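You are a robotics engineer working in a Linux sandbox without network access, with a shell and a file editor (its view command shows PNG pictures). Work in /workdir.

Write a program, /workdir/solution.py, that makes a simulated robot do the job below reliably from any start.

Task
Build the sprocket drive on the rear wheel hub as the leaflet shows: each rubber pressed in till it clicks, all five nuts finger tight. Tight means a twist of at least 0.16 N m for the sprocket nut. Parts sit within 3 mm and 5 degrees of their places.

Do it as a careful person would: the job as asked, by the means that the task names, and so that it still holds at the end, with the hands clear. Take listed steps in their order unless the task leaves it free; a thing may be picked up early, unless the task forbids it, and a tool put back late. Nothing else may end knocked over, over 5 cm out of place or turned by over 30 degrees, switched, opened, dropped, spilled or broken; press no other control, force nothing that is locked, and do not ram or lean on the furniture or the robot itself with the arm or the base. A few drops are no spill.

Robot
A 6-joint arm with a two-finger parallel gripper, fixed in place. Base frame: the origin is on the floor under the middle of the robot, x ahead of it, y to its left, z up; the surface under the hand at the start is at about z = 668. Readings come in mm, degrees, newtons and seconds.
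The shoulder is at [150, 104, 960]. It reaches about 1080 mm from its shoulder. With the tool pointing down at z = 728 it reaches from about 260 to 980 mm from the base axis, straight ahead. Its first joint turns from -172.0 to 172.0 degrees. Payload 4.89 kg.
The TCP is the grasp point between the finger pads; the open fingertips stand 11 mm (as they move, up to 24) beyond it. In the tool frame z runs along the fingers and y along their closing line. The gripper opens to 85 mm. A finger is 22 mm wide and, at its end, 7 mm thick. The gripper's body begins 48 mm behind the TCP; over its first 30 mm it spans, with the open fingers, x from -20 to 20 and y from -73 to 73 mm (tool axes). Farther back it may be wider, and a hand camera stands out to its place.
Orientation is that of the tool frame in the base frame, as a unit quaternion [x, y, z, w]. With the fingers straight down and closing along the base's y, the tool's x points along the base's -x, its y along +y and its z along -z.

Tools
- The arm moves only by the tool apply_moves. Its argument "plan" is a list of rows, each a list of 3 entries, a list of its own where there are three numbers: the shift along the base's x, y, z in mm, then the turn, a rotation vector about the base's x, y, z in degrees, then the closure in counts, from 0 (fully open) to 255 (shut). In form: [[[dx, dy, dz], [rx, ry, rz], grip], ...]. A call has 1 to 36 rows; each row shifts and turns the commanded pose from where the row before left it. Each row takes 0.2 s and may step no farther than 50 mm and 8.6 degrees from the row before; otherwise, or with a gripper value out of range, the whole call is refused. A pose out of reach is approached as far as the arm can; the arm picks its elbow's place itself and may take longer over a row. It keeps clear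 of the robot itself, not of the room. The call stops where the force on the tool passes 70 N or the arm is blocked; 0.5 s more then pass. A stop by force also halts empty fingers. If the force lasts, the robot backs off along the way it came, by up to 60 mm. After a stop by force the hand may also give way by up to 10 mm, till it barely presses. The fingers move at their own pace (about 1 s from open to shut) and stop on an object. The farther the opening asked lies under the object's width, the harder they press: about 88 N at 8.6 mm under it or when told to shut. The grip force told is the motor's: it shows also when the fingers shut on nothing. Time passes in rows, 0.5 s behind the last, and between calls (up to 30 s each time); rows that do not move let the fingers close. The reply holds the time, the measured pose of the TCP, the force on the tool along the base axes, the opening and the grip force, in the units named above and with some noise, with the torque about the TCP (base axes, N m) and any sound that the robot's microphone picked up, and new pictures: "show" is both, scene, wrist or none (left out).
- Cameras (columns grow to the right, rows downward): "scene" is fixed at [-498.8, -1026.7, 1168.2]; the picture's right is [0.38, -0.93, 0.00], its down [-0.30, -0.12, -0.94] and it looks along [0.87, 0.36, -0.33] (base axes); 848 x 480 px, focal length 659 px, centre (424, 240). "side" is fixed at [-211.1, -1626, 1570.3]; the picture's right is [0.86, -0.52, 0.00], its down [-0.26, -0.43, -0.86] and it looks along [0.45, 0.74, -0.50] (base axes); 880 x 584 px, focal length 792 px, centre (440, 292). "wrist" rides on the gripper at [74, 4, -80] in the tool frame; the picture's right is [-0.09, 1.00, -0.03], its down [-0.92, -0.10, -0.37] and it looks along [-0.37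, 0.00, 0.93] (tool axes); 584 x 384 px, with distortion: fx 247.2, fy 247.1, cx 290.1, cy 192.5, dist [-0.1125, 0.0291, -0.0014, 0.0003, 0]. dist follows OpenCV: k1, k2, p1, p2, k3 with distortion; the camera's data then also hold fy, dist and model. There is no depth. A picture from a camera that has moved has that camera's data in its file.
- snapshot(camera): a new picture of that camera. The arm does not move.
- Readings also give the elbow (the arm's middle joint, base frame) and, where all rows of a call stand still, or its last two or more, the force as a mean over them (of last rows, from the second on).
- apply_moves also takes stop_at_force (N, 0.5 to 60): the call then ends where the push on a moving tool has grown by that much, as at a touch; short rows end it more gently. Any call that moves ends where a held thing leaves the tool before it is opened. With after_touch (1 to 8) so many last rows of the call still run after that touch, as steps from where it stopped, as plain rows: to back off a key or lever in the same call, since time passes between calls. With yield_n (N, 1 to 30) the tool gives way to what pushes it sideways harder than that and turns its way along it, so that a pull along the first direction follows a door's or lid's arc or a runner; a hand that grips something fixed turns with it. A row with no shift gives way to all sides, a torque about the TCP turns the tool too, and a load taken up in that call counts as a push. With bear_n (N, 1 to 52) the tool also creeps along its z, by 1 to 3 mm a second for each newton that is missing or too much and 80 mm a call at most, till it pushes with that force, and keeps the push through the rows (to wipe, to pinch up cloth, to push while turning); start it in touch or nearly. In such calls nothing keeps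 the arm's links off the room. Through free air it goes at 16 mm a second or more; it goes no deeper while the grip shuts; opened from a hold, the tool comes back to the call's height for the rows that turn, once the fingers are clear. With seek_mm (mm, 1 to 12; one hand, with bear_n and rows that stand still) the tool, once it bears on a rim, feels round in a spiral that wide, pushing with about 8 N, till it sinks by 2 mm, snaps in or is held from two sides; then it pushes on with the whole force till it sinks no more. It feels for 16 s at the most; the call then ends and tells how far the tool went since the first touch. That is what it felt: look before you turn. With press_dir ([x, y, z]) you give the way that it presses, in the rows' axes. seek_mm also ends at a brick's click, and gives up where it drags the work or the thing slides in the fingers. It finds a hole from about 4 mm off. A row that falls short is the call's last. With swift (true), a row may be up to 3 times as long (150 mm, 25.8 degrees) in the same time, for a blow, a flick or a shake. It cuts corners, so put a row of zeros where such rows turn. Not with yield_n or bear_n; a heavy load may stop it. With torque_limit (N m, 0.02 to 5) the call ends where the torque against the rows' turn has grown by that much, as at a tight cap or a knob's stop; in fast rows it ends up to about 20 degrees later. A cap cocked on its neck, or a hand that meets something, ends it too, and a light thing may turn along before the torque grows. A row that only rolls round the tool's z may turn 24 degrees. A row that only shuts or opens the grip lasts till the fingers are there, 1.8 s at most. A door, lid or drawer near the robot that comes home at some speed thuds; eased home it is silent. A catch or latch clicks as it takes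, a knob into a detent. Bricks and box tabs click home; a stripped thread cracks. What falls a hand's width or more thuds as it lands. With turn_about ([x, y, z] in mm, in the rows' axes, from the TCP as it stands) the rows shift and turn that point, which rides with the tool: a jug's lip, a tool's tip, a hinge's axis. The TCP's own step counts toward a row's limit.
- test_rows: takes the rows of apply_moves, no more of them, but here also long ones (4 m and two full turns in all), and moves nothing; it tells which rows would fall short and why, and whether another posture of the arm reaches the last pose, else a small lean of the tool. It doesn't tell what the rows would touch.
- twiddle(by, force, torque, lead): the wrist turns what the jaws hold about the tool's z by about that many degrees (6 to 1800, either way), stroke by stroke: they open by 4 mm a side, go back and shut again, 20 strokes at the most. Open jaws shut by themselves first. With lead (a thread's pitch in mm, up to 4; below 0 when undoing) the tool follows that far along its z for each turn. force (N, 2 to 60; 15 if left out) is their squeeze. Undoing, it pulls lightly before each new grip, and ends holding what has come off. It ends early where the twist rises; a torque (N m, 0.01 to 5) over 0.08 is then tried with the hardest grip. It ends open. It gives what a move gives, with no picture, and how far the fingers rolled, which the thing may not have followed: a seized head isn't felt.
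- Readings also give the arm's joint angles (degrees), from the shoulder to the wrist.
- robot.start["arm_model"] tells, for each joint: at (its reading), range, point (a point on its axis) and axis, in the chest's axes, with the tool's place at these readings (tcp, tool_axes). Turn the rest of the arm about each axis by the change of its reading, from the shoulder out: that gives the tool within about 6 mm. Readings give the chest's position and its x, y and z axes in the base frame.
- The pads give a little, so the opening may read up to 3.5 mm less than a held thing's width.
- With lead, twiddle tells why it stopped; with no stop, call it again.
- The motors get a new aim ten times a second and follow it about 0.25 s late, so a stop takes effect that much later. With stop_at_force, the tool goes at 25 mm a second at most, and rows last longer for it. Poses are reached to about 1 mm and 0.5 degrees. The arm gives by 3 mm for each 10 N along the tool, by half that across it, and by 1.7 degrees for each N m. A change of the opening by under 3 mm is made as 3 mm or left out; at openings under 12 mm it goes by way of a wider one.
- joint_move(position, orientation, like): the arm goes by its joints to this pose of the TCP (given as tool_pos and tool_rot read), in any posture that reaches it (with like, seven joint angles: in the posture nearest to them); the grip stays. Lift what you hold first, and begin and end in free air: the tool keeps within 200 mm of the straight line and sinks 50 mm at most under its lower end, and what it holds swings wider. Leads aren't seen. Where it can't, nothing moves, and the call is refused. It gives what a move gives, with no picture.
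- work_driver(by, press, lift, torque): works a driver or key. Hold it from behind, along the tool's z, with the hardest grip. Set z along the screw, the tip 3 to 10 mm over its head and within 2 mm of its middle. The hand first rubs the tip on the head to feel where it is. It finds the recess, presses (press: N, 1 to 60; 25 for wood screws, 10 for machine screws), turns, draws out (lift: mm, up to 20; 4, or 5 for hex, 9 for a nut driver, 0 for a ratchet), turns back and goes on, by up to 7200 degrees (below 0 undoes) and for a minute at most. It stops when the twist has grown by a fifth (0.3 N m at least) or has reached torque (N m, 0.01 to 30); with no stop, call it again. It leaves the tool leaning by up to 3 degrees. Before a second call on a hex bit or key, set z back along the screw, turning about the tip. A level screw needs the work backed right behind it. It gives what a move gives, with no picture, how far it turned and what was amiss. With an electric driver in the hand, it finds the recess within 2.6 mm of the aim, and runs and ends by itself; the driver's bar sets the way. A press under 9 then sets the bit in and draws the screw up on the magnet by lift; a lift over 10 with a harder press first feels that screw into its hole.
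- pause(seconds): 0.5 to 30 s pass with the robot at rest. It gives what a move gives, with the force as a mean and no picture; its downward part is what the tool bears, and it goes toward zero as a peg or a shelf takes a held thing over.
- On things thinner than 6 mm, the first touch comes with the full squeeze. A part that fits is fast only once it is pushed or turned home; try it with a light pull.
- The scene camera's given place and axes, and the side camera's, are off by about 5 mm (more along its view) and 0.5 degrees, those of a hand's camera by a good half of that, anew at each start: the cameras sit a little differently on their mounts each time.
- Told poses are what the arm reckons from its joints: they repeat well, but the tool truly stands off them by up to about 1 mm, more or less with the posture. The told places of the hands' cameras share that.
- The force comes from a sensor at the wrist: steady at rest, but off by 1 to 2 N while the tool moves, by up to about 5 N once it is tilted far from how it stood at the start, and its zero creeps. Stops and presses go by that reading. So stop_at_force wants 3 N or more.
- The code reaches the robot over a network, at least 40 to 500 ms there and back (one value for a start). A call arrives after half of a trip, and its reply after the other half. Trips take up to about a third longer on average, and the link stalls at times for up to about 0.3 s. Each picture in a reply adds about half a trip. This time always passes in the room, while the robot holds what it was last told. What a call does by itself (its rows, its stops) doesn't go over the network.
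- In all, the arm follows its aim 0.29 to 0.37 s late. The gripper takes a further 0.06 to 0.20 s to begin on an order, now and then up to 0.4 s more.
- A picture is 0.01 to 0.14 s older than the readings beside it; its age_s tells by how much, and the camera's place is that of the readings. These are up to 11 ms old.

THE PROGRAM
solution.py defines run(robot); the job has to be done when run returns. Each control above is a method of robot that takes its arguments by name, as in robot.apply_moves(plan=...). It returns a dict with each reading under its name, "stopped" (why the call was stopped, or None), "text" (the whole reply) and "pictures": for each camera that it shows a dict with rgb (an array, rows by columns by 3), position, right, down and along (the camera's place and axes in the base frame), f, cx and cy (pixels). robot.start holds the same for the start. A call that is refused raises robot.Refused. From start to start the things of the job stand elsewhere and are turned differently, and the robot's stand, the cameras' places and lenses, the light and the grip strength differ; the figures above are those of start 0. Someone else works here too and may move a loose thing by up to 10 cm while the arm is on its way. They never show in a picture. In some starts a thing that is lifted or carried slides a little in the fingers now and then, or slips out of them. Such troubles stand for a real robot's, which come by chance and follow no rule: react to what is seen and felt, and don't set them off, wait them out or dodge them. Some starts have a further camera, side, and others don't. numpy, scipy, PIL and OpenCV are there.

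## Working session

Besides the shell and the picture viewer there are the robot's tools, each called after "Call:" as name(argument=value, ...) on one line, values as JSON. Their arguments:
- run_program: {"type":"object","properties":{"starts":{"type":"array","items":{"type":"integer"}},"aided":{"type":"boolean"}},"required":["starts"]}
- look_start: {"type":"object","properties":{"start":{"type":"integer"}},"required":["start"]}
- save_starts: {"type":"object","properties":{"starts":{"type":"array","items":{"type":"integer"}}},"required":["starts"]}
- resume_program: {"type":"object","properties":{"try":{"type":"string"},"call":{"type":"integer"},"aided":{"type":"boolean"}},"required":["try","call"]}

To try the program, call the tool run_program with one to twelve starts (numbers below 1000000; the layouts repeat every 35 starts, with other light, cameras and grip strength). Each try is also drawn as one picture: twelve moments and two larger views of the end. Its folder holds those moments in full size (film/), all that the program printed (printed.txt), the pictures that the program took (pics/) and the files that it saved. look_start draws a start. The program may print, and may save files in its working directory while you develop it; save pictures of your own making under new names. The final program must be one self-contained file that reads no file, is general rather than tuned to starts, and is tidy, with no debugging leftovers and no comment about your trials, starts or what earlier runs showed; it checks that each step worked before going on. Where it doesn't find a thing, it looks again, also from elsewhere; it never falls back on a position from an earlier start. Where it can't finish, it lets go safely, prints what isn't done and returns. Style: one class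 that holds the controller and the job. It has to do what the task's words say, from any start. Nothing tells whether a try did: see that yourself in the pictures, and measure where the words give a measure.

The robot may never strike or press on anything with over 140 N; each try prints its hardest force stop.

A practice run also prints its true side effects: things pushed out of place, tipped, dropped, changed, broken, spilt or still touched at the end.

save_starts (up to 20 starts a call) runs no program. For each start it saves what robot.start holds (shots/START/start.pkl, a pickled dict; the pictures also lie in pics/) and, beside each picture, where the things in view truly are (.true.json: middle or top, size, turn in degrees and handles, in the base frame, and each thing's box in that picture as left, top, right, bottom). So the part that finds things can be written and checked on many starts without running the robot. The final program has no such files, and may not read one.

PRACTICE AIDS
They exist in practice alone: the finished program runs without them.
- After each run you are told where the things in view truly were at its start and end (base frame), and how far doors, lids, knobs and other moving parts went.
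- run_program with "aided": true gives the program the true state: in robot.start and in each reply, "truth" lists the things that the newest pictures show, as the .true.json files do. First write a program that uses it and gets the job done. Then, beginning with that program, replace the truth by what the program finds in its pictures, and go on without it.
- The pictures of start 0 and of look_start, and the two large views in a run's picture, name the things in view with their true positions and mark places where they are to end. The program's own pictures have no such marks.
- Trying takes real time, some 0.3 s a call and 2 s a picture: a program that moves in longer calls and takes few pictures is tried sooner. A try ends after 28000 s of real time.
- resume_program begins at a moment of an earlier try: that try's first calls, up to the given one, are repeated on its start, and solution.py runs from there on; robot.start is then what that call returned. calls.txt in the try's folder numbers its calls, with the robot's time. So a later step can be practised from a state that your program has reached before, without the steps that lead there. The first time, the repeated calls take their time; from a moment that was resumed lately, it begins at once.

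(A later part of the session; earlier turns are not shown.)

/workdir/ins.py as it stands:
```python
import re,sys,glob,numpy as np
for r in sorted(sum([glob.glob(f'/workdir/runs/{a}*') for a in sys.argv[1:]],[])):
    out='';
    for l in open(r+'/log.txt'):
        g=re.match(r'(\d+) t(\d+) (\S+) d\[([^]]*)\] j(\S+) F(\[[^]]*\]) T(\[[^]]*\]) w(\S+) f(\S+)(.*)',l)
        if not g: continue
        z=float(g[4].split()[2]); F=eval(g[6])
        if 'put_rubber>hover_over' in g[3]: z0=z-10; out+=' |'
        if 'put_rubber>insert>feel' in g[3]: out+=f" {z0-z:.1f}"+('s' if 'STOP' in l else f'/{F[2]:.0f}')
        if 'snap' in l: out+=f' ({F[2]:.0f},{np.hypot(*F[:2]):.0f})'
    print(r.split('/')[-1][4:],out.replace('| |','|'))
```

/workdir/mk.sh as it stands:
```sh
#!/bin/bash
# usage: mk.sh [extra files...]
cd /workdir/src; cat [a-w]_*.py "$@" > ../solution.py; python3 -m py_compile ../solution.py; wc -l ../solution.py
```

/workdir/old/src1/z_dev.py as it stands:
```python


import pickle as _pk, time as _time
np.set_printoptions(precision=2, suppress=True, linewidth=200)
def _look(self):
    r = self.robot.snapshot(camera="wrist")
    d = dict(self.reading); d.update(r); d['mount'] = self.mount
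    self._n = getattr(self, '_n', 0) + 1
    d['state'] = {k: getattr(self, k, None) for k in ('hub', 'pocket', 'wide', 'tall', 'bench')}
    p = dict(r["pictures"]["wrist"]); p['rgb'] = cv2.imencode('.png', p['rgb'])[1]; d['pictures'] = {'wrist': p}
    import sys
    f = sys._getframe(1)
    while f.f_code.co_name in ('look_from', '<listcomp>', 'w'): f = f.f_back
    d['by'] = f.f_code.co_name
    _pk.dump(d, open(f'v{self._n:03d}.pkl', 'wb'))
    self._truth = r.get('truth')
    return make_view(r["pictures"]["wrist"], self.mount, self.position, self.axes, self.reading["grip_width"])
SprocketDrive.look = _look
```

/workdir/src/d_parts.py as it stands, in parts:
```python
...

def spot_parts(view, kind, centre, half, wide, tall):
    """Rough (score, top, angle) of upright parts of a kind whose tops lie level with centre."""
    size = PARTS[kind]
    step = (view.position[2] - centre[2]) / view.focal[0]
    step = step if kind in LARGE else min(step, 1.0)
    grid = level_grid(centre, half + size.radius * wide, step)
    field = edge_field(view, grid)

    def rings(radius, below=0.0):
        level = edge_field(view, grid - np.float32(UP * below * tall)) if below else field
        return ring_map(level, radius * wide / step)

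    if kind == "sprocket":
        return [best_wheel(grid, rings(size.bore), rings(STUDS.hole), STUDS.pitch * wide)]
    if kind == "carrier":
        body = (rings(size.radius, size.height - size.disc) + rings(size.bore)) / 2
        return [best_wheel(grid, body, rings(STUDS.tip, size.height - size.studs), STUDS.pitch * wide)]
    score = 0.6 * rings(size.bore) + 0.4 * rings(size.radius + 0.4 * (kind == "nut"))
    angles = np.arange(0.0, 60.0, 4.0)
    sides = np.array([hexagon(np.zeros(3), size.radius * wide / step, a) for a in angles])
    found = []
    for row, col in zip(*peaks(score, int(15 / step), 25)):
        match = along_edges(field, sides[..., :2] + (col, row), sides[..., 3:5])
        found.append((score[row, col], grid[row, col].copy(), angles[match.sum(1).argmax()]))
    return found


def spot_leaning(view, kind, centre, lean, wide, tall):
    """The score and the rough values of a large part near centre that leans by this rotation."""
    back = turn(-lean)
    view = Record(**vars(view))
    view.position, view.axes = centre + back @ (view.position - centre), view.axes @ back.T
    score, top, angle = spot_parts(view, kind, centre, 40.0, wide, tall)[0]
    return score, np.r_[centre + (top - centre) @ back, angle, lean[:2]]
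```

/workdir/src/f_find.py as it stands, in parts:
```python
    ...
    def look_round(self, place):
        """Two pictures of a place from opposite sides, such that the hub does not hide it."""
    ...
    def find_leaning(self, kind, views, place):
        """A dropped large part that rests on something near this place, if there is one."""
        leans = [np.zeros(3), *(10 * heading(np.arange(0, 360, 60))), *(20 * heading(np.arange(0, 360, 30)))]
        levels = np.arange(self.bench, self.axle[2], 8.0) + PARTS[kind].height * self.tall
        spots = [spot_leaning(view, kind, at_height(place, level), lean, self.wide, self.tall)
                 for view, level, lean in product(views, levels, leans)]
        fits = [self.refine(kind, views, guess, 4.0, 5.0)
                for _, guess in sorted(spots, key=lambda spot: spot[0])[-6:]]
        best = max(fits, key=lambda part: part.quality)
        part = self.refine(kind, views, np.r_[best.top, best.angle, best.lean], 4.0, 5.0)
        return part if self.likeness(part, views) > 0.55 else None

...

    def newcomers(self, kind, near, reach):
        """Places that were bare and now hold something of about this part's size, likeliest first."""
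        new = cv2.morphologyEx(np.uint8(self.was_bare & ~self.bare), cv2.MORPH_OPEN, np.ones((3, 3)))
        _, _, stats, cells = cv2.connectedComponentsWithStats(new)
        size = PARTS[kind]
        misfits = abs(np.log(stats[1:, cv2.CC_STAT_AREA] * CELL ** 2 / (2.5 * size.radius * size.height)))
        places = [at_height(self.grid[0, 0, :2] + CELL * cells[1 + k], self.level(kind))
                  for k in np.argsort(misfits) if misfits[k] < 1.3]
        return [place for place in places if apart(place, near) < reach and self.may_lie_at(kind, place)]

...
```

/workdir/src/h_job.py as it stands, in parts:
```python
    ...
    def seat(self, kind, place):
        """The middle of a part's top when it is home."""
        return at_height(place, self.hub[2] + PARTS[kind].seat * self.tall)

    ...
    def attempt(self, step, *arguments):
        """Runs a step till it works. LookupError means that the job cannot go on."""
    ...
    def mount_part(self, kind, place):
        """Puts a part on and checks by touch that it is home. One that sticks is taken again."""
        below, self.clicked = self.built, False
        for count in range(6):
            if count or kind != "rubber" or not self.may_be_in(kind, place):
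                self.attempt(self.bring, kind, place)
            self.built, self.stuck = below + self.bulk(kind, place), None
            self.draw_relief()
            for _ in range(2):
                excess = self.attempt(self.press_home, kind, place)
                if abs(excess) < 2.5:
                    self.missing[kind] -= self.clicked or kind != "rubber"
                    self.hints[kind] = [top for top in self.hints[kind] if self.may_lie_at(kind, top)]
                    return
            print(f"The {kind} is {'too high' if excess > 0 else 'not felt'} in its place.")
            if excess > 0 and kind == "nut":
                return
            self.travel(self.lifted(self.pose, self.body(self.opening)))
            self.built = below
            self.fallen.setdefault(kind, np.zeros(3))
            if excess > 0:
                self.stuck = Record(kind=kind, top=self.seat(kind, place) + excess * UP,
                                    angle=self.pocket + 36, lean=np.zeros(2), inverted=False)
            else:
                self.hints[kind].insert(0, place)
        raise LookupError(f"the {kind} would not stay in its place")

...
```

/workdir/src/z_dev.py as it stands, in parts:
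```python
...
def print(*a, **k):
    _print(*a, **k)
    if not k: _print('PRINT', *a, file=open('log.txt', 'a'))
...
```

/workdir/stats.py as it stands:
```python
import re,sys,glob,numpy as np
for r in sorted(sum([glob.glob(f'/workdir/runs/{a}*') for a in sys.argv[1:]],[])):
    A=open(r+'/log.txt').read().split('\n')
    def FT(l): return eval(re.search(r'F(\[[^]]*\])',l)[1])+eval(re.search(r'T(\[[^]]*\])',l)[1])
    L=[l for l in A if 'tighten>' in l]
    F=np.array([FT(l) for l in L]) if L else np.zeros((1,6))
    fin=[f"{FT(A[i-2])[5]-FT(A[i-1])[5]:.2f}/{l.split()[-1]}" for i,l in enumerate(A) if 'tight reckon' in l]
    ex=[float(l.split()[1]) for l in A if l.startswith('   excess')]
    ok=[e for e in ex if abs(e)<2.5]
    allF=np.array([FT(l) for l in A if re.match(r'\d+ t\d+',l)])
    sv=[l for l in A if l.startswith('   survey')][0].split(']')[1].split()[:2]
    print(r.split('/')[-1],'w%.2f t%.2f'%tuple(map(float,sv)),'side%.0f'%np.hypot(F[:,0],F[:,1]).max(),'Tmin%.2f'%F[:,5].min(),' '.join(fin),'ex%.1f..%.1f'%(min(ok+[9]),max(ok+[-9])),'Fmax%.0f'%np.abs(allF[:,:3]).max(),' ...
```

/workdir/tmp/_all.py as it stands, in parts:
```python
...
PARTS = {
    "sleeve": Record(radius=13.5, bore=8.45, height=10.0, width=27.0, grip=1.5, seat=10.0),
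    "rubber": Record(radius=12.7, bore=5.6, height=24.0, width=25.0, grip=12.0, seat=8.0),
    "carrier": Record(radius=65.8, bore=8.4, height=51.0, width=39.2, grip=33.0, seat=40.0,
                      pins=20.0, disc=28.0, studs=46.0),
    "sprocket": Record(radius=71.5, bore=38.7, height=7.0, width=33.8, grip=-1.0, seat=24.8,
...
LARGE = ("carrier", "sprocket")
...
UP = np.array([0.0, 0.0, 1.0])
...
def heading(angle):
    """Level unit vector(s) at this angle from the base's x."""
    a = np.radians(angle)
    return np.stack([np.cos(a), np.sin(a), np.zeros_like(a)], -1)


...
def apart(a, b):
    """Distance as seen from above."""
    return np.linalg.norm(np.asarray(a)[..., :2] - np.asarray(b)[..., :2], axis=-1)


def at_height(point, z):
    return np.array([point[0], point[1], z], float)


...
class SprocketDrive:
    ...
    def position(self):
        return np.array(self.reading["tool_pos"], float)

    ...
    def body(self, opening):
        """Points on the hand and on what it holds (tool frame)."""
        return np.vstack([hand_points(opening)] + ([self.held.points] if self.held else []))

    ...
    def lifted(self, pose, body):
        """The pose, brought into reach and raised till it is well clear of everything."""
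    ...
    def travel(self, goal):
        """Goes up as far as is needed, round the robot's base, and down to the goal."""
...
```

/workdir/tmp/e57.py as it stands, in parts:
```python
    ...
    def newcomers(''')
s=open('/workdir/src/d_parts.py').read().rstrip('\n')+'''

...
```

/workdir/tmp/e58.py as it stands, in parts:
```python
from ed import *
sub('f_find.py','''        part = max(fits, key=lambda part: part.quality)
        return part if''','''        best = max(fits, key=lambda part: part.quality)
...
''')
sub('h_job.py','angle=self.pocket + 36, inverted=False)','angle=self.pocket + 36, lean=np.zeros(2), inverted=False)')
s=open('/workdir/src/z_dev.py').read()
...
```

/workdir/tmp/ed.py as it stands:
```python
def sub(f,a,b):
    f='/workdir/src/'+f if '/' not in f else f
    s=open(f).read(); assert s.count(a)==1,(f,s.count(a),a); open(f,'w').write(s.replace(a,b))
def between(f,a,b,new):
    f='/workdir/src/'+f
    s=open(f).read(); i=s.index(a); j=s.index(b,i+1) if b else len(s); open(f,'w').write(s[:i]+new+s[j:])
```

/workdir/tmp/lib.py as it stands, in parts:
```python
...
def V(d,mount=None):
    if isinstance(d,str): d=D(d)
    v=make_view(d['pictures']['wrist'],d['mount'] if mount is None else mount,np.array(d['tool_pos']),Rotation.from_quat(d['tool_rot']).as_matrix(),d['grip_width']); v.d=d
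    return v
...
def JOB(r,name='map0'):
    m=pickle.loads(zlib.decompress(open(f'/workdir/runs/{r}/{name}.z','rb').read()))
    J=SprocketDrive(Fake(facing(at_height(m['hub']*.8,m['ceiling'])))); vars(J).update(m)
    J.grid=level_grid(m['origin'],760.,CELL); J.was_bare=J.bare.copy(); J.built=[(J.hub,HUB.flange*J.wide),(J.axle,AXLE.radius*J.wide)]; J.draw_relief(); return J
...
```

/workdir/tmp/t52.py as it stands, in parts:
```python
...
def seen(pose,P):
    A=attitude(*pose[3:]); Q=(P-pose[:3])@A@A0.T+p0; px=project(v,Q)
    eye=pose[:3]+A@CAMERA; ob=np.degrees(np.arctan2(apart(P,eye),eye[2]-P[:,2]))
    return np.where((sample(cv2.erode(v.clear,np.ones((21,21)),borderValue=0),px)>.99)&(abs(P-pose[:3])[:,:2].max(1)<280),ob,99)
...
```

View /workdir/tmp/m.png

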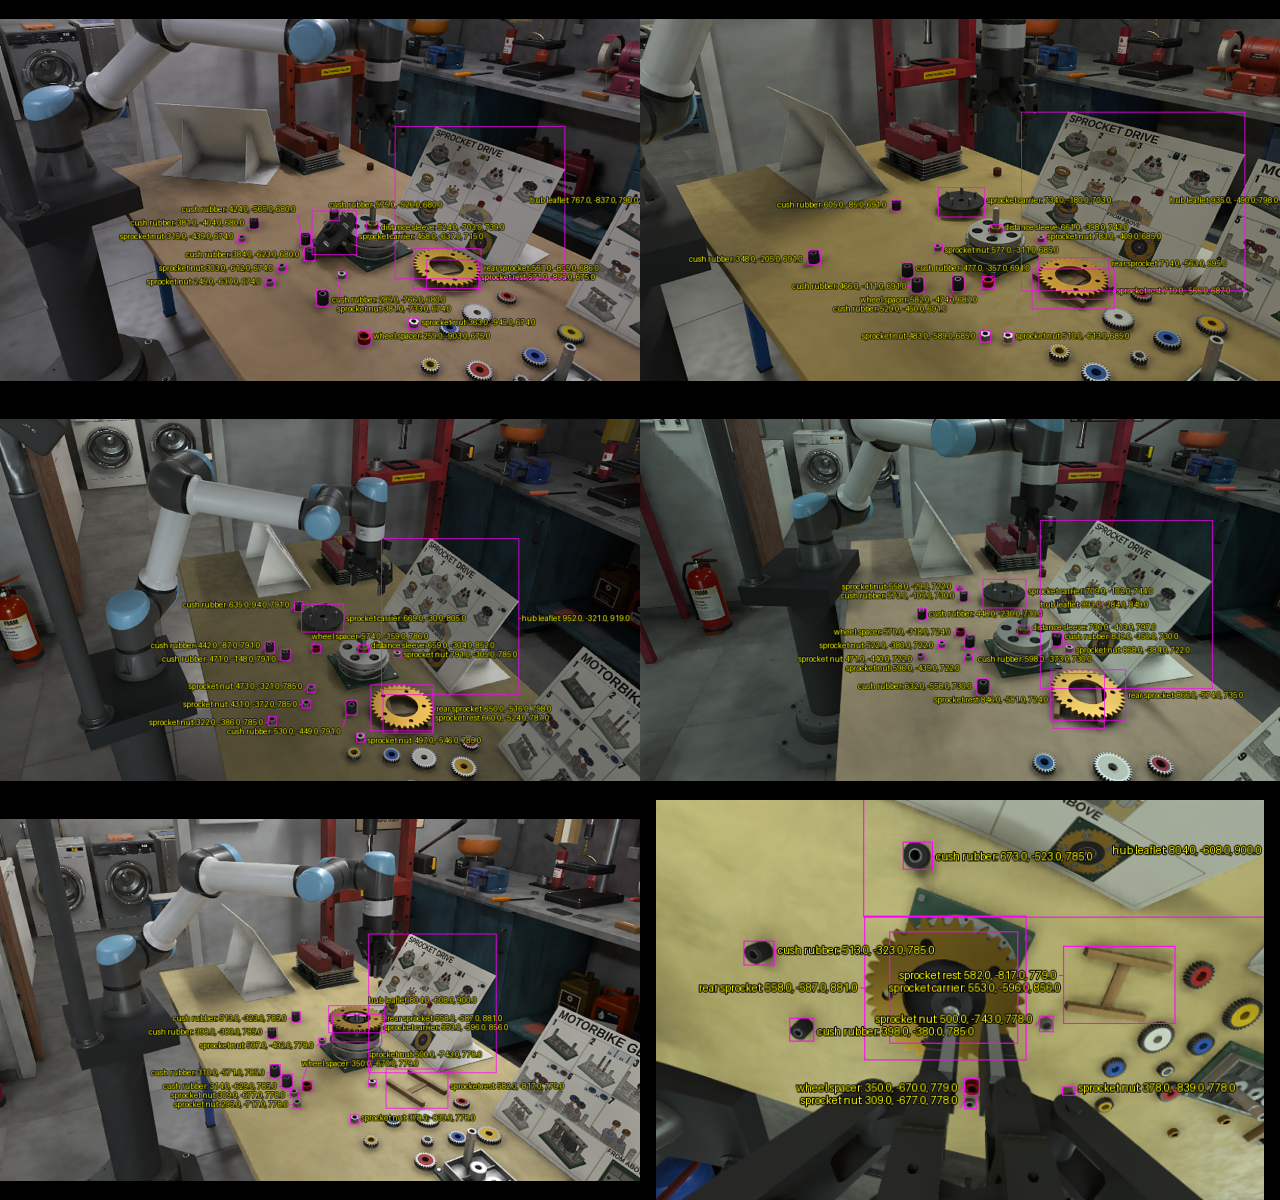

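```bash
cd /workdir/tmp && cat > e59.py <<'E'
from ed import *
sub('f_find.py','''        leans = [np.zeros(3), *(10 * heading(np.arange(0, 360, 60))), *(20 * heading(np.arange(0, 360, 30)))]
        levels = np.arange(self.bench, self.axle[2], 8.0) + PARTS[kind].height * self.tall
''','''        leans = [angle * heading(way) for angle, step in ((0, 360), (12, 60), (24, 30), (36, 20))
                 for way in range(0, 360, step)]
        levels = np.arange(self.bench, self.axle[2], 10.0) + PARTS[kind].height * self.tall
''')
sub('h_job.py','''            self.travel(self.lifted(self.pose, self.body(self.opening)))
            self.built = below
            self.fallen.setdefault(kind, np.zeros(3))
            if excess > 0:
                self.stuck = Record(kind=kind, top=self.seat(kind, place) + excess * UP,
                                    angle=self.pocket + 36, lean=np.zeros(2), inverted=False)
''','''            self.travel(self.lifted(self.pose, self.body(self.opening)))
            self.built = below
            self.fallen.setdefault(kind, np.zeros(3))
            if excess > 0:
                self.stuck = self.attempt(self.find_stuck, kind, self.seat(kind, place) + excess * UP)
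''')
sub('f_find.py','''    def newcomers(''','''    def find_stuck(self, kind, top):
        """A part that was felt here, over its place. How a large one lies there is seen."""
        part = kind in LARGE and self.find_leaning(kind, self.look_round(at_height(top, self.hub[2])), top)
        return part or Record(kind=kind, top=top, angle=self.pocket + 36, lean=np.zeros(2), inverted=False)

    def newcomers(''')
E
python3 e59.py; cat > t66.py <<'E'
from lib import *
for r,kind,T in (('028_start175','carrier',[458,-637]),('027_start198','sprocket',[473,-607])):
    mp=sorted(glob.glob(f'/workdir/runs/{r}/map*.z'))[0].split('/')[-1][:-2]; J=JOB(r,mp)
    fs=sorted(glob.glob(f'/workdir/runs/{r}/v*.pkl'))[38:]; ds=[d for d in map(D,fs) if 'look_round' in d['by']]
    if ds[1]['clock']-ds[0]['clock']>12 or apart(ds[0]['tool_pos'],ds[1]['tool_pos'])>20: ds=ds[1:]
    for a,b in zip(ds[::2],ds[1::2]):
        J.built=a['state']['built']; J.bench=a['state']['bench']; P=np.array(a['tool_pos']); t=time.time()
        if apart(P,T)>70: print('far',(P[:2]-T).round()); continue
        p=J.find_leaning(kind,[V(a),V(b)],P); print(P[:2]-T,p and (p.top,p.lean,round(p.quality,2)),round(time.time()-t,1))
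E
python3 t66.py
```

```text
[-1.3  4.5] (array([ 446.41, -625.3 ,  734.19]), array([-29.67, -27.67]), np.float64(0.69)) 117.7
[-19.5   8.2] (array([ 446.69, -625.29,  734.27]), array([-29.62, -27.58]), np.float64(0.68)) 114.4
far [ 65. -67.]
[-19.3   8.9] (array([ 446.56, -625.3 ,  734.35]), array([-29.56, -27.65]), np.float64(0.69)) 105.0
far [ 66. -66.]
far [-163.  129.]
far [-47.  77.]
far [170. 484.]
far [168. 486.]
far [220. 511.]
far [165. 457.]
far [181. 161.]
far [ 5. 88.]
far [-50.  80.]
far [150. 271.]
far [ 99. -27.]
far [ 90. 136.]
[-1.6 -2.9] (array([ 472.66, -606.93,  673.33]), array([-1.36, -6.08]), np.float64(0.92)) 36.7
far [138. 218.]
far [ -89. -243.]
far [ 88. 158.]
[-2.1 -2.2] (array([ 472.62, -607.09,  673.77]), array([-1.55, -5.86]), np.float64(0.83)) 37.1
far [138. 217.]
far [ 88. 158.]
```

```bash
cd /workdir/tmp && cat > e60.py <<'E'
from ed import *
sub('d_parts.py','def spot_parts(view, kind, centre, half, wide, tall):','def spot_parts(view, kind, centre, half, wide, tall, grain=1.0):')
sub('d_parts.py','''    step = (view.position[2] - centre[2]) / view.focal[0]
    step = step if''','''    step = grain * (view.position[2] - centre[2]) / view.focal[0]
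    step = step if''')
sub('d_parts.py','''    view.position, view.axes = centre + back @ (view.position - centre), view.axes @ back.T
    score, top, angle = spot_parts(view, kind, centre, 40.0, wide, tall)[0]''','''    view.position, view.axes = centre + back @ (view.position - centre), view.axes @ back.T
    score, top, angle = spot_parts(view, kind, centre, 40.0, wide, tall, step=1.3)[0]''')
sub('d_parts.py','tall, grain=1.0):','tall, step=None):')
sub('d_parts.py','step = grain * (view','step = step or (view')
E
python3 e60.py; python3 t66.py | grep -v far
```

```text
[-1.3  4.5] (array([ 446.41, -625.3 ,  734.18]), array([-29.67, -27.67]), np.float64(0.69)) 15.4
[-19.5   8.2] (array([ 446.69, -625.29,  734.26]), array([-29.63, -27.59]), np.float64(0.68)) 15.8
[-19.3   8.9] (array([ 446.56, -625.3 ,  734.35]), array([-29.56, -27.65]), np.float64(0.69)) 15.7
[-1.6 -2.9] (array([ 472.66, -606.91,  673.31]), array([-1.38, -6.11]), np.float64(0.92)) 6.6
[-2.1 -2.2] (array([ 472.62, -607.07,  673.77]), array([-1.56, -5.81]), np.float64(0.83)) 6.5
```

```bash
cd /workdir; ./mk.sh z_dev.py; python3 -c "import solution"; rm -f runs/01[0-6]_*/v*.pkl
```

```text
1676 ../solution.py
```

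Call:
run_program(starts=[183,184,185,186,187,188,189,230])

```text
start 183: the program ran to its end; ended at 2034 s after 778 calls; force stops 0; side effects: none; picture: runs/029_start183/film.png
truly, at the start (base frame, mm): distance sleeve middle [599.0, 149.0, 786.0], turned 50.0 degrees; sprocket carrier middle [886.0, 359.0, 808.0], turned -99.0 degrees; rear sprocket middle [765.0, -68.0, 798.0], turned 43.0 degrees; wheel spacer middle [877.0, -148.0, 788.0], turned 64.0 degrees; cush rubber middle [518.0, 292.0, 793.0], turned 170.0 degrees; cush rubber middle [738.0, 378.0, 793.0], turned 112.0 degrees; cush rubber middle [930.0, 87.0, 793.0], turned -56.0 degrees; cush rubber middle [859.0, 248.0, 793.0], turned -115.0 degrees; cush rubber middle [592.0, 46.0, 793.0], turned 88.0 degrees; sprocket nut middle [738.0, 314.0, 786.0], turned 110.0 degrees; sprocket nut middle [600.0, -59.0, 786.0], turned -96.0 degrees; sprocket nut middle [625.0, 239.0, 786.0], turned 75.0 degrees; sprocket nut middle [533.0, 126.0, 786.0], turned -82.0 degrees; sprocket nut middle [659.0, 180.0, 786.0], turned -11.0 degrees
truly, at the end (base frame, mm): distance sleeve middle [795.0, 96.0, 859.0], turned 45.0 degrees; sprocket carrier middle [795.0, 96.0, 870.0], turned -102.0 degrees; rear sprocket middle [795.0, 96.0, 877.0], turned 41.0 degrees; wheel spacer middle [795.0, 96.0, 905.0], turned 61.0 degrees; cush rubber middle [765.0, 129.0, 850.0], turned -142.0 degrees; cush rubber middle [755.0, 78.0, 850.0], turned -138.0 degrees; cush rubber middle [838.0, 88.0, 850.0], turned 115.0 degrees; cush rubber middle [816.0, 135.0, 850.0], turned -137.0 degrees; cush rubber middle [800.0, 53.0, 850.0], turned 114.0 degrees; sprocket nut middle [844.0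, 118.0, 887.0], turned 72.0 degrees; sprocket nut middle [789.0, 150.0, 887.0], turned 76.0 degrees; sprocket nut middle [767.0, 50.0, 887.0], turned 10.0 degrees; sprocket nut middle [831.0, 56.0, 887.0], turned -107.0 degrees; sprocket nut middle [742.0, 108.0, 887.0], turned 14.0 degrees; sprocket rest middle [774.0, -90.0, 787.0], turned -123.0 degrees; hub leaflet middle [1113.0, 71.0, 917.0], turned -100.0 degrees
Trying again: the sprocket slipped out of the fingers.
The sprocket drive is built.

start 184: the program ran to its end; ended at 1647 s after 777 calls; force stops 0; side effects: none; picture: runs/029_start184/film.png
truly, at the start (base frame, mm): distance sleeve middle [517.0, -483.0, 714.0], turned 136.0 degrees; sprocket carrier middle [649.0, -123.0, 735.0], turned 150.0 degrees; rear sprocket middle [765.0, -500.0, 727.0], turned -9.0 degrees; wheel spacer middle [515.0, -610.0, 716.0], turned 0.0 degrees; cush rubber middle [442.0, -168.0, 721.0], turned 88.0 degrees; cush rubber middle [446.0, -307.0, 721.0], turned -113.0 degrees; cush rubber middle [799.0, -218.0, 721.0], turned -139.0 degrees; cush rubber middle [491.0, -287.0, 721.0], turned -98.0 degrees; cush rubber middle [540.0, -330.0, 721.0], turned 167.0 degrees; sprocket nut middle [637.0, -520.0, 715.0], turned -122.0 degrees; sprocket nut middle [788.0, -359.0, 715.0], turned -15.0 degrees; sprocket nut middle [387.0, -170.0, 715.0], turned 141.0 degrees; sprocket nut middle [456.0, -522.0, 715.0], turned -52.0 degrees; sprocket nut middle [572.0, -429.0, 715.0], turned 132.0 degrees
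truly, at the end (base frame, mm): distance sleeve middle [671.0, -303.0, 784.0], turned 140.0 degrees; sprocket carrier middle [672.0, -303.0, 794.0], turned 140.0 degrees; rear sprocket middle [672.0, -302.0, 801.0], turned -4.0 degrees; wheel spacer middle [671.0, -302.0, 828.0], turned 4.0 degrees; cush rubber middle [674.0, -256.0, 775.0], turned 120.0 degrees; cush rubber middle [628.0, -285.0, 775.0], turned -115.0 degrees; cush rubber middle [641.0, -339.0, 775.0], turned -118.0 degrees; cush rubber middle [696.0, -342.0, 775.0], turned -25.0 degrees; cush rubber middle [717.0, -291.0, 775.0], turned -174.0 degrees; sprocket nut middle [725.0, -325.0, 810.0], turned -176.0 degrees; sprocket nut middle [709.0, -259.0, 811.0], turned 13.0 degrees; sprocket nut middle [616.0, -316.0, 810.0], turned 66.0 degrees; sprocket nut middle [641.0, -253.0, 811.0], turned -108.0 degrees; sprocket nut middle [667.0, -360.0, 811.0], turned -113.0 degrees; hub leaflet middle [920.0, -186.0, 838.0], turned -82.0 degrees; sprocket rest middle [765.0, -510.0, 716.0], turned -95.0 degrees
Trying again: the fingers did not close on the rubber.
The sprocket drive is built.

start 185: the program ran to its end; ended at 2142 s after 869 calls; force stops 0; side effects: none; picture: runs/029_start185/film.png
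truly, at the start (base frame, mm): distance sleeve middle [679.0, 138.0, 813.0], turned -35.0 degrees; sprocket carrier middle [598.0, 493.0, 839.0], turned 65.0 degrees; rear sprocket middle [951.0, 196.0, 829.0], turned 141.0 degrees; wheel spacer middle [865.0, 41.0, 816.0], turned -34.0 degrees; cush rubber middle [624.0, 350.0, 822.0], turned -159.0 degrees; cush rubber middle [509.0, 309.0, 822.0], turned -131.0 degrees; cush rubber middle [589.0, 204.0, 822.0], turned -44.0 degrees; cush rubber middle [531.0, 254.0, 822.0], turned 3.0 degrees; cush rubber middle [395.0, 391.0, 822.0], turned -70.0 degrees; sprocket nut middle [817.0, 162.0, 814.0], turned -23.0 degrees; sprocket nut middle [786.0, -23.0, 814.0], turned -14.0 degrees; sprocket nut middle [750.0, 131.0, 814.0], turned -132.0 degrees; sprocket nut middle [661.0, 192.0, 814.0], turned 101.0 degrees; sprocket nut middle [565.0, 347.0, 814.0], turned -118.0 degrees
truly, at the end (base frame, mm): distance sleeve middle [751.0, 296.0, 897.0], turned -33.0 degrees; sprocket carrier middle [751.0, 297.0, 909.0], turned 30.0 degrees; rear sprocket middle [751.0, 296.0, 918.0], turned 175.0 degrees; wheel spacer middle [751.0, 296.0, 949.0], turned -29.0 degrees; cush rubber middle [726.0, 338.0, 886.0], turned -149.0 degrees; cush rubber middle [795.0, 277.0, 886.0], turned -97.0 degrees; cush rubber middle [746.0, 248.0, 886.0], turned -21.0 degrees; cush rubber middle [703.0, 286.0, 886.0], turned 13.0 degrees; cush rubber middle [783.0, 333.0, 886.0], turned -58.0 degrees; sprocket nut middle [696.0, 321.0, 929.0], turned -33.0 degrees; sprocket nut middle [781.0, 245.0, 929.0], turned -40.0 degrees; sprocket nut middle [711.0, 252.0, 929.0], turned -156.0 degrees; sprocket nut middle [757.0, 356.0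, 929.0], turned -91.0 degrees; sprocket nut middle [809.0, 309.0, 929.0], turned -153.0 degrees; hub leaflet middle [969.0, 485.0, 965.0], turned -40.0 degrees; sprocket rest middle [972.0, 200.0, 816.0], turned -47.0 degrees
Feeling for the rubber in its place: the rubber slipped out of the fingers.
The rubber is not felt in its place.
The rubber is not felt in its place.
Trying again: the sprocket has shifted in the fingers.
Trying again: the sprocket slipped out of the fingers.
Trying again: the sprocket slipped out of the fingers.
The sprocket drive is built.

start 186: the program ran to its end; ended at 1914 s after 787 calls; force stops 0; side effects: none; picture: runs/029_start186/film.png
truly, at the start (base frame, mm): distance sleeve middle [516.0, 461.0, 785.0], turned 28.0 degrees; sprocket carrier middle [512.0, 835.0, 809.0], turned -123.0 degrees; rear sprocket middle [714.0, 457.0, 798.0], turned 118.0 degrees; wheel spacer middle [392.0, 559.0, 788.0], turned -43.0 degrees; cush rubber middle [323.0, 562.0, 793.0], turned -16.0 degrees; cush rubber middle [527.0, 528.0, 793.0], turned -130.0 degrees; cush rubber middle [633.0, 340.0, 793.0], turned -143.0 degrees; cush rubber middle [415.0, 477.0, 793.0], turned 167.0 degrees; cush rubber middle [329.0, 759.0, 793.0], turned 71.0 degrees; sprocket nut middle [407.0, 422.0, 786.0], turned 50.0 degrees; sprocket nut middle [398.0, 626.0, 786.0], turned -63.0 degrees; sprocket nut middle [536.0, 342.0, 786.0], turned -47.0 degrees; sprocket nut middle [820.0, 390.0, 786.0], turned -53.0 degrees; sprocket nut middle [454.0, 434.0, 786.0], turned -172.0 degrees
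truly, at the end (base frame, mm): distance sleeve middle [612.0, 576.0, 864.0], turned 24.0 degrees; sprocket carrier middle [612.0, 576.0, 875.0], turned -125.0 degrees; rear sprocket middle [612.0, 576.0, 883.0], turned 91.0 degrees; wheel spacer middle [612.0, 576.0, 912.0], turned -46.0 degrees; cush rubber middle [600.0, 533.0, 853.0], turned -57.0 degrees; cush rubber middle [649.0, 551.0, 853.0], turned -100.0 degrees; cush rubber middle [647.0, 603.0, 853.0], turned 3.0 degrees; cush rubber middle [597.0, 618.0, 853.0], turned 164.0 degrees; cush rubber middle [568.0, 574.0, 853.0], turned 128.0 degrees; sprocket nut middle [628.0, 628.0, 893.0], turned -143.0 degrees; sprocket nut middle [567.0, 607.0, 893.0], turned -82.0 degrees; sprocket nut middle [667.0, 577.0, 893.0], turned -87.0 degrees; sprocket nut middle [630.0, 524.0, 893.0], turned -149.0 degrees; sprocket nut middle [568.0, 543.0, 893.0], turned 36.0 degrees; sprocket rest middle [724.0, 452.0, 787.0], turned -73.0 degrees; hub leaflet middle [823.0, 809.0, 931.0], turned -49.0 degrees
The sprocket drive is built.

start 187: the program ran to its end; ended at 1720 s after 791 calls; force stops 0; side effects: none; picture: runs/029_start187/film.png
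truly, at the start (base frame, mm): distance sleeve middle [287.0, -633.0, 774.0], turned 65.0 degrees; sprocket carrier middle [619.0, -368.0, 793.0], turned -8.0 degrees; rear sprocket middle [526.0, -783.0, 785.0], turned 66.0 degrees; wheel spacer middle [469.0, -676.0, 776.0], turned -124.0 degrees; cush rubber middle [455.0, -299.0, 780.0], turned 124.0 degrees; cush rubber middle [433.0, -576.0, 780.0], turned -37.0 degrees; cush rubber middle [496.0, -476.0, 780.0], turned 7.0 degrees; cush rubber middle [347.0, -299.0, 780.0], turned 29.0 degrees; cush rubber middle [443.0, -633.0, 780.0], turned 93.0 degrees; sprocket nut middle [423.0, -426.0, 774.0], turned -43.0 degrees; sprocket nut middle [344.0, -542.0, 774.0], turned -21.0 degrees; sprocket nut middle [589.0, -481.0, 774.0], turned -15.0 degrees; sprocket nut middle [492.0, -334.0, 774.0], turned -103.0 degrees; sprocket nut middle [377.0, -665.0, 774.0], turned 85.0 degrees
truly, at the end (base frame, mm): distance sleeve middle [559.0, -595.0, 838.0], turned 68.0 degrees; sprocket carrier middle [560.0, -595.0, 847.0], turned -33.0 degrees; rear sprocket middle [559.0, -595.0, 854.0], turned 39.0 degrees; wheel spacer middle [560.0, -595.0, 878.0], turned -122.0 degrees; cush rubber middle [562.0, -637.0, 829.0], turned -107.0 degrees; cush rubber middle [582.0, -560.0, 829.0], turned 42.0 degrees; cush rubber middle [533.0, -563.0, 829.0], turned -41.0 degrees; cush rubber middle [600.0, -605.0, 829.0], turned 21.0 degrees; cush rubber middle [521.0, -611.0, 829.0], turned 138.0 degrees; sprocket nut middle [509.0, -582.0, 862.0], turned -118.0 degrees; sprocket nut middle [608.0, -577.0, 862.0], turned -49.0 degrees; sprocket nut middle [531.0, -639.0, 862.0], turned -119.0 degrees; sprocket nut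 middle [592.0, -636.0, 862.0], turned -175.0 degrees; sprocket nut middle [557.0, -543.0, 862.0], turned -113.0 degrees; hub leaflet middle [787.0, -655.0, 907.0], turned -99.0 degrees; sprocket rest middle [530.0, -783.0, 776.0], turned -116.0 degrees
The sprocket drive is built.

start 188: the program ran to its end; ended at 1794 s after 809 calls; force stops 0; side effects: none; picture: runs/029_start188/film.png
truly, at the start (base frame, mm): distance sleeve middle [367.0, -580.0, 778.0], turned -45.0 degrees; sprocket carrier middle [552.0, -792.0, 801.0], turned 158.0 degrees; rear sprocket middle [231.0, -740.0, 791.0], turned 31.0 degrees; wheel spacer middle [296.0, -488.0, 781.0], turned -172.0 degrees; cush rubber middle [438.0, -508.0, 786.0], turned -79.0 degrees; cush rubber middle [627.0, -686.0, 786.0], turned -133.0 degrees; cush rubber middle [522.0, -689.0, 786.0], turned -25.0 degrees; cush rubber middle [538.0, -426.0, 786.0], turned -17.0 degrees; cush rubber middle [664.0, -583.0, 786.0], turned -150.0 degrees; sprocket nut middle [441.0, -642.0, 779.0], turned 60.0 degrees; sprocket nut middle [406.0, -687.0, 779.0], turned 54.0 degrees; sprocket nut middle [582.0, -642.0, 779.0], turned 17.0 degrees; sprocket nut middle [279.0, -843.0, 779.0], turned -18.0 degrees; sprocket nut middle [178.0, -588.0, 779.0], turned -129.0 degrees; second input gear middle [37.0, -588.0, 779.0], turned 121.0 degrees; fourth output gear middle [117.0, -667.0, 779.0], turned 174.0 degrees
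truly, at the end (base frame, mm): distance sleeve middle [409.0, -774.0, 854.0], turned -49.0 degrees; sprocket carrier middle [409.0, -774.0, 865.0], turned 175.0 degrees; rear sprocket middle [409.0, -774.0, 872.0], turned -41.0 degrees; wheel spacer middle [409.0, -774.0, 901.0], turned -173.0 degrees; cush rubber middle [436.0, -742.0, 844.0], turned -33.0 degrees; cush rubber middle [368.0, -784.0, 844.0], turned -144.0 degrees; cush rubber middle [387.0, -739.0, 844.0], turned 41.0 degrees; cush rubber middle [448.0, -790.0, 844.0], turned -55.0 degrees; cush rubber middle [406.0, -816.0, 844.0], turned -82.0 degrees; sprocket nut middle [414.0, -723.0, 882.0], turned 127.0 degrees; sprocket nut middle [459.0, -763.0, 882.0], turned -52.0 degrees; sprocket nut middle [375.0, -813.0, 882.0], turned -116.0 degrees; sprocket nut middle [435.0, -819.0, 882.0], turned 168.0 degrees; sprocket nut middle [362.0, -754.0, 882.0], turned 129.0 degrees; sprocket rest middle [237.0, -732.0, 780.0], turned 177.0 degrees; hub leaflet middle [479.0, -1040.0, 920.0], turned 176.0 degrees
The sprocket drive is built.

start 189: the program ran to its end; ended at 1557 s after 741 calls; force stops 0; side effects: none; picture: runs/029_start189/film.png
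truly, at the start (base frame, mm): distance sleeve middle [711.0, -143.0, 759.0], turned -43.0 degrees; sprocket carrier middle [677.0, -22.0, 777.0], turned -58.0 degrees; rear sprocket middle [828.0, -451.0, 770.0], turned 64.0 degrees; wheel spacer middle [871.0, -183.0, 760.0], turned -164.0 degrees; cush rubber middle [555.0, -112.0, 765.0], turned 121.0 degrees; cush rubber middle [528.0, -264.0, 765.0], turned 15.0 degrees; cush rubber middle [522.0, -22.0, 765.0], turned -43.0 degrees; cush rubber middle [511.0, -320.0, 765.0], turned 6.0 degrees; cush rubber middle [608.0, -411.0, 765.0], turned -81.0 degrees; sprocket nut middle [646.0, -372.0, 759.0], turned 48.0 degrees; sprocket nut middle [582.0, -365.0, 759.0], turned -133.0 degrees; sprocket nut middle [511.0, -508.0, 759.0], turned 128.0 degrees; sprocket nut middle [875.0, -298.0, 759.0], turned -32.0 degrees; sprocket nut middle [692.0, -402.0, 759.0], turned -102.0 degrees; second input gear middle [688.0, -590.0, 760.0], turned -66.0 degrees
truly, at the end (base frame, mm): distance sleeve middle [759.0, -266.0, 820.0], turned -41.0 degrees; sprocket carrier middle [759.0, -266.0, 829.0], turned -78.0 degrees; rear sprocket middle [758.0, -266.0, 835.0], turned 65.0 degrees; wheel spacer middle [759.0, -266.0, 859.0], turned -165.0 degrees; cush rubber middle [804.0, -256.0, 812.0], turned 139.0 degrees; cush rubber middle [716.0, -248.0, 812.0], turned -3.0 degrees; cush rubber middle [728.0, -301.0, 812.0], turned -24.0 degrees; cush rubber middle [782.0, -306.0, 812.0], turned 113.0 degrees; cush rubber middle [763.0, -220.0, 812.0], turned -42.0 degrees; sprocket nut middle [730.0, -216.0, 844.0], turned 16.0 degrees; sprocket nut middle [703.0, -278.0, 844.0], turned -48.0 degrees; sprocket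 nut middle [752.0, -323.0, 844.0], turned 68.0 degrees; sprocket nut middle [798.0, -224.0, 844.0], turned -101.0 degrees; sprocket nut middle [811.0, -290.0, 844.0], turned -166.0 degrees; sprocket rest middle [833.0, -451.0, 760.0], turned -100.0 degrees; hub leaflet middle [1049.0, -221.0, 879.0], turned -77.0 degrees
Trying again: the rubber is no longer where it was.
The sprocket drive is built.

start 230: the program ran to its end; ended at 1819 s after 733 calls; force stops 0; side effects: none; picture: runs/029_start230/film.png
truly, at the start (base frame, mm): distance sleeve middle [797.0, -388.0, 725.0], turned 37.0 degrees; sprocket carrier middle [681.0, -225.0, 744.0], turned -96.0 degrees; rear sprocket middle [700.0, -653.0, 737.0], turned -112.0 degrees; wheel spacer middle [428.0, -621.0, 727.0], turned 127.0 degrees; cush rubber middle [557.0, -254.0, 732.0], turned 22.0 degrees; cush rubber middle [506.0, -371.0, 732.0], turned 50.0 degrees; cush rubber middle [549.0, -493.0, 732.0], turned 99.0 degrees; cush rubber middle [567.0, -413.0, 732.0], turned 138.0 degrees; cush rubber middle [541.0, -189.0, 732.0], turned 124.0 degrees; sprocket nut middle [583.0, -581.0, 726.0], turned 136.0 degrees; sprocket nut middle [875.0, -638.0, 726.0], turned -73.0 degrees; sprocket nut middle [468.0, -465.0, 726.0], turned -123.0 degrees; sprocket nut middle [503.0, -582.0, 726.0], turned 177.0 degrees; sprocket nut middle [576.0, -705.0, 726.0], turned -34.0 degrees
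truly, at the end (base frame, mm): distance sleeve middle [694.0, -448.0, 788.0], turned 32.0 degrees; sprocket carrier middle [694.0, -448.0, 796.0], turned -91.0 degrees; rear sprocket middle [694.0, -448.0, 803.0], turned -91.0 degrees; wheel spacer middle [694.0, -448.0, 826.0], turned 123.0 degrees; cush rubber middle [708.0, -407.0, 779.0], turned 54.0 degrees; cush rubber middle [707.0, -489.0, 779.0], turned 129.0 degrees; cush rubber middle [660.0, -423.0, 779.0], turned 50.0 degrees; cush rubber middle [737.0, -448.0, 779.0], turned 140.0 degrees; cush rubber middle [659.0, -473.0, 779.0], turned -54.0 degrees; sprocket nut middle [642.0, -447.0, 811.0], turned -116.0 degrees; sprocket nut middle [678.0, -498.0, 811.0], turned 58.0 degrees; sprocket nut middle [737.0, -480.0, 811.0], turned 8.0 degrees; sprocket nut middle [738.0, -417.0, 811.0], turned -47.0 degrees; sprocket nut middle [679.0, -398.0, 811.0], turned 126.0 degrees; hub leaflet middle [923.0, -408.0, 843.0], turned -89.0 degrees; sprocket rest middle [698.0, -658.0, 727.0], turned -111.0 degrees
Trying again: the fingers did not close on the sleeve.
The sprocket drive is built.
```

```bash
cd /workdir && cat mk.sh && python3 stats.py 029 2>&1 | tail -30; python3 ins.py 029 2>&1 | tail -50; wc -l src/*.py
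```

```text
#!/bin/bash
# usage: mk.sh [extra files...]
cd /workdir/src; cat [a-w]_*.py "$@" > ../solution.py; python3 -m py_compile ../solution.py; wc -l ../solution.py
029_start183 w1.02 t1.08 side10 Tmin-0.03 0.36/1.20 0.36/1.11 0.37/1.20 0.33/1.22 0.33/1.02 0.53/1.17 0.48/1.08 0.33/1.17 0.50/1.19 0.48/0.98 ex-0.4..0.5 Fmax46 pop 0 stops 0 offers 9 5
029_start184 w1.09 t1.03 side5 Tmin-0.06 0.37/1.35 0.36/0.56 0.43/0.75 0.35/-0.04 0.35/0.97 0.53/1.32 0.33/0.53 0.41/0.70 0.51/-0.07 0.48/0.94 ex-0.5..0.3 Fmax51 pop 0 stops 0 offers 9 5
029_start185 w1.13 t1.23 side4 Tmin-0.03 0.45/1.17 0.44/0.68 0.39/1.18 0.39/0.88 0.43/0.47 0.40/1.14 0.61/0.65 0.60/1.15 0.65/0.85 0.36/0.43 ex-0.6..0.3 Fmax49 pop 0 stops 0 offers 10 5
029_start186 w1.03 t1.15 side6 Tmin-0.08 0.48/0.90 0.45/-0.20 0.50/0.10 0.43/0.40 0.46/0.50 0.42/0.86 0.38/-0.23 0.65/0.06 0.41/0.36 0.69/0.47 ex-0.6..0.3 Fmax32 pop 0 stops 0 offers 10 5
029_start187 w0.98 t0.95 side6 Tmin0.00 0.32/1.03 0.38/1.01 0.30/1.33 0.34/1.20 0.35/1.30 0.46/1.00 0.44/0.98 0.40/1.30 0.48/1.18 0.43/1.28 ex-0.3..0.2 Fmax49 pop 0 stops 0 offers 9 5
029_start188 w0.97 t1.11 side8 Tmin-0.04 0.36/0.83 0.34/0.73 0.35/0.92 0.33/0.04 0.33/1.09 0.41/0.78 0.40/0.68 0.45/0.87 0.43/0.00 0.51/1.06 ex-1.0..0.3 Fmax24 pop 0 stops 1 offers 9 5
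029_start189 w1.08 t0.92 side6 Tmin-0.03 0.34/1.17 0.36/1.08 0.34/1.47 0.32/-0.82 0.33/1.77 0.45/1.15 0.39/1.06 0.44/1.45 0.46/-0.84 0.51/1.74 ex-0.4..0.6 Fmax25 pop 0 stops 0 offers 10 5
029_start230 w0.99 t0.93 side6 Tmin-0.01 0.25/0.79 0.33/1.19 0.26/1.48 0.33/0.76 0.40/0.66 0.31/0.77 0.38/1.16 0.43/1.45 0.49/0.74 0.58/0.64 ex-0.3..0.7 Fmax18 pop 0 stops 0 offers 9 5
start183  | 12.4/5 (25,7) | 11.9/6 (46,6) | 13.1/0 (26,3) | 13.5/3 (26,3) | 13.4/1 (18,4)
start184  | 11.4/6 (46,5) | 11.6/6 (49,7) | 10.9/5 (51,5) | 10.9/7 (48,7) | 11.6/7 (46,6)
start185  | 13.4/6 (42,5) | 15.4/2 (43,2) | 15.3/-0 (46,5) | 14.1/4 (35,4) | 13.3/4 (49,3)
start186  | 12.6/4 (23,4) | 13.0/4 (32,4) | 12.6/6 (25,2) | 15.3/0 (25,4) | 12.6/4 (24,5)
start187  | 9.5/7 (43,6) | 11.6/2 (46,8) | 10.7/6 (43,7) | 9.6/4 (41,4) | 10.8/3 (49,5)
start188  | 14.5/2 (24,4) | 12.4/5 (15,2) | 12.1/6 (16,3) | 13.7/0 (23,2) | 11.7/5 (16,2)
start189  | 10.2/4 (24,6) | 9.2/6 (25,5) | 11.3/4 (19,5) | 9.3/6 (19,5) | 8.9/6 (24,7)
start230  | 9.0/8 (18,5) | 9.0/6 (16,5) | 9.5/7 (9,3) | 11.1/4 (16,6) | 9.3/7 (17,5)
  185 src/a_head.py
  134 src/b_vision.py
  110 src/c_fit.py
  171 src/d_parts.py
  203 src/e_motion.py
  301 src/f_find.py
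  214 src/g_grasp.py
  297 src/h_job.py
   12 src/y_drill.py
   20 src/y_exp.py
   61 src/z_dev.py
 1708 total
```

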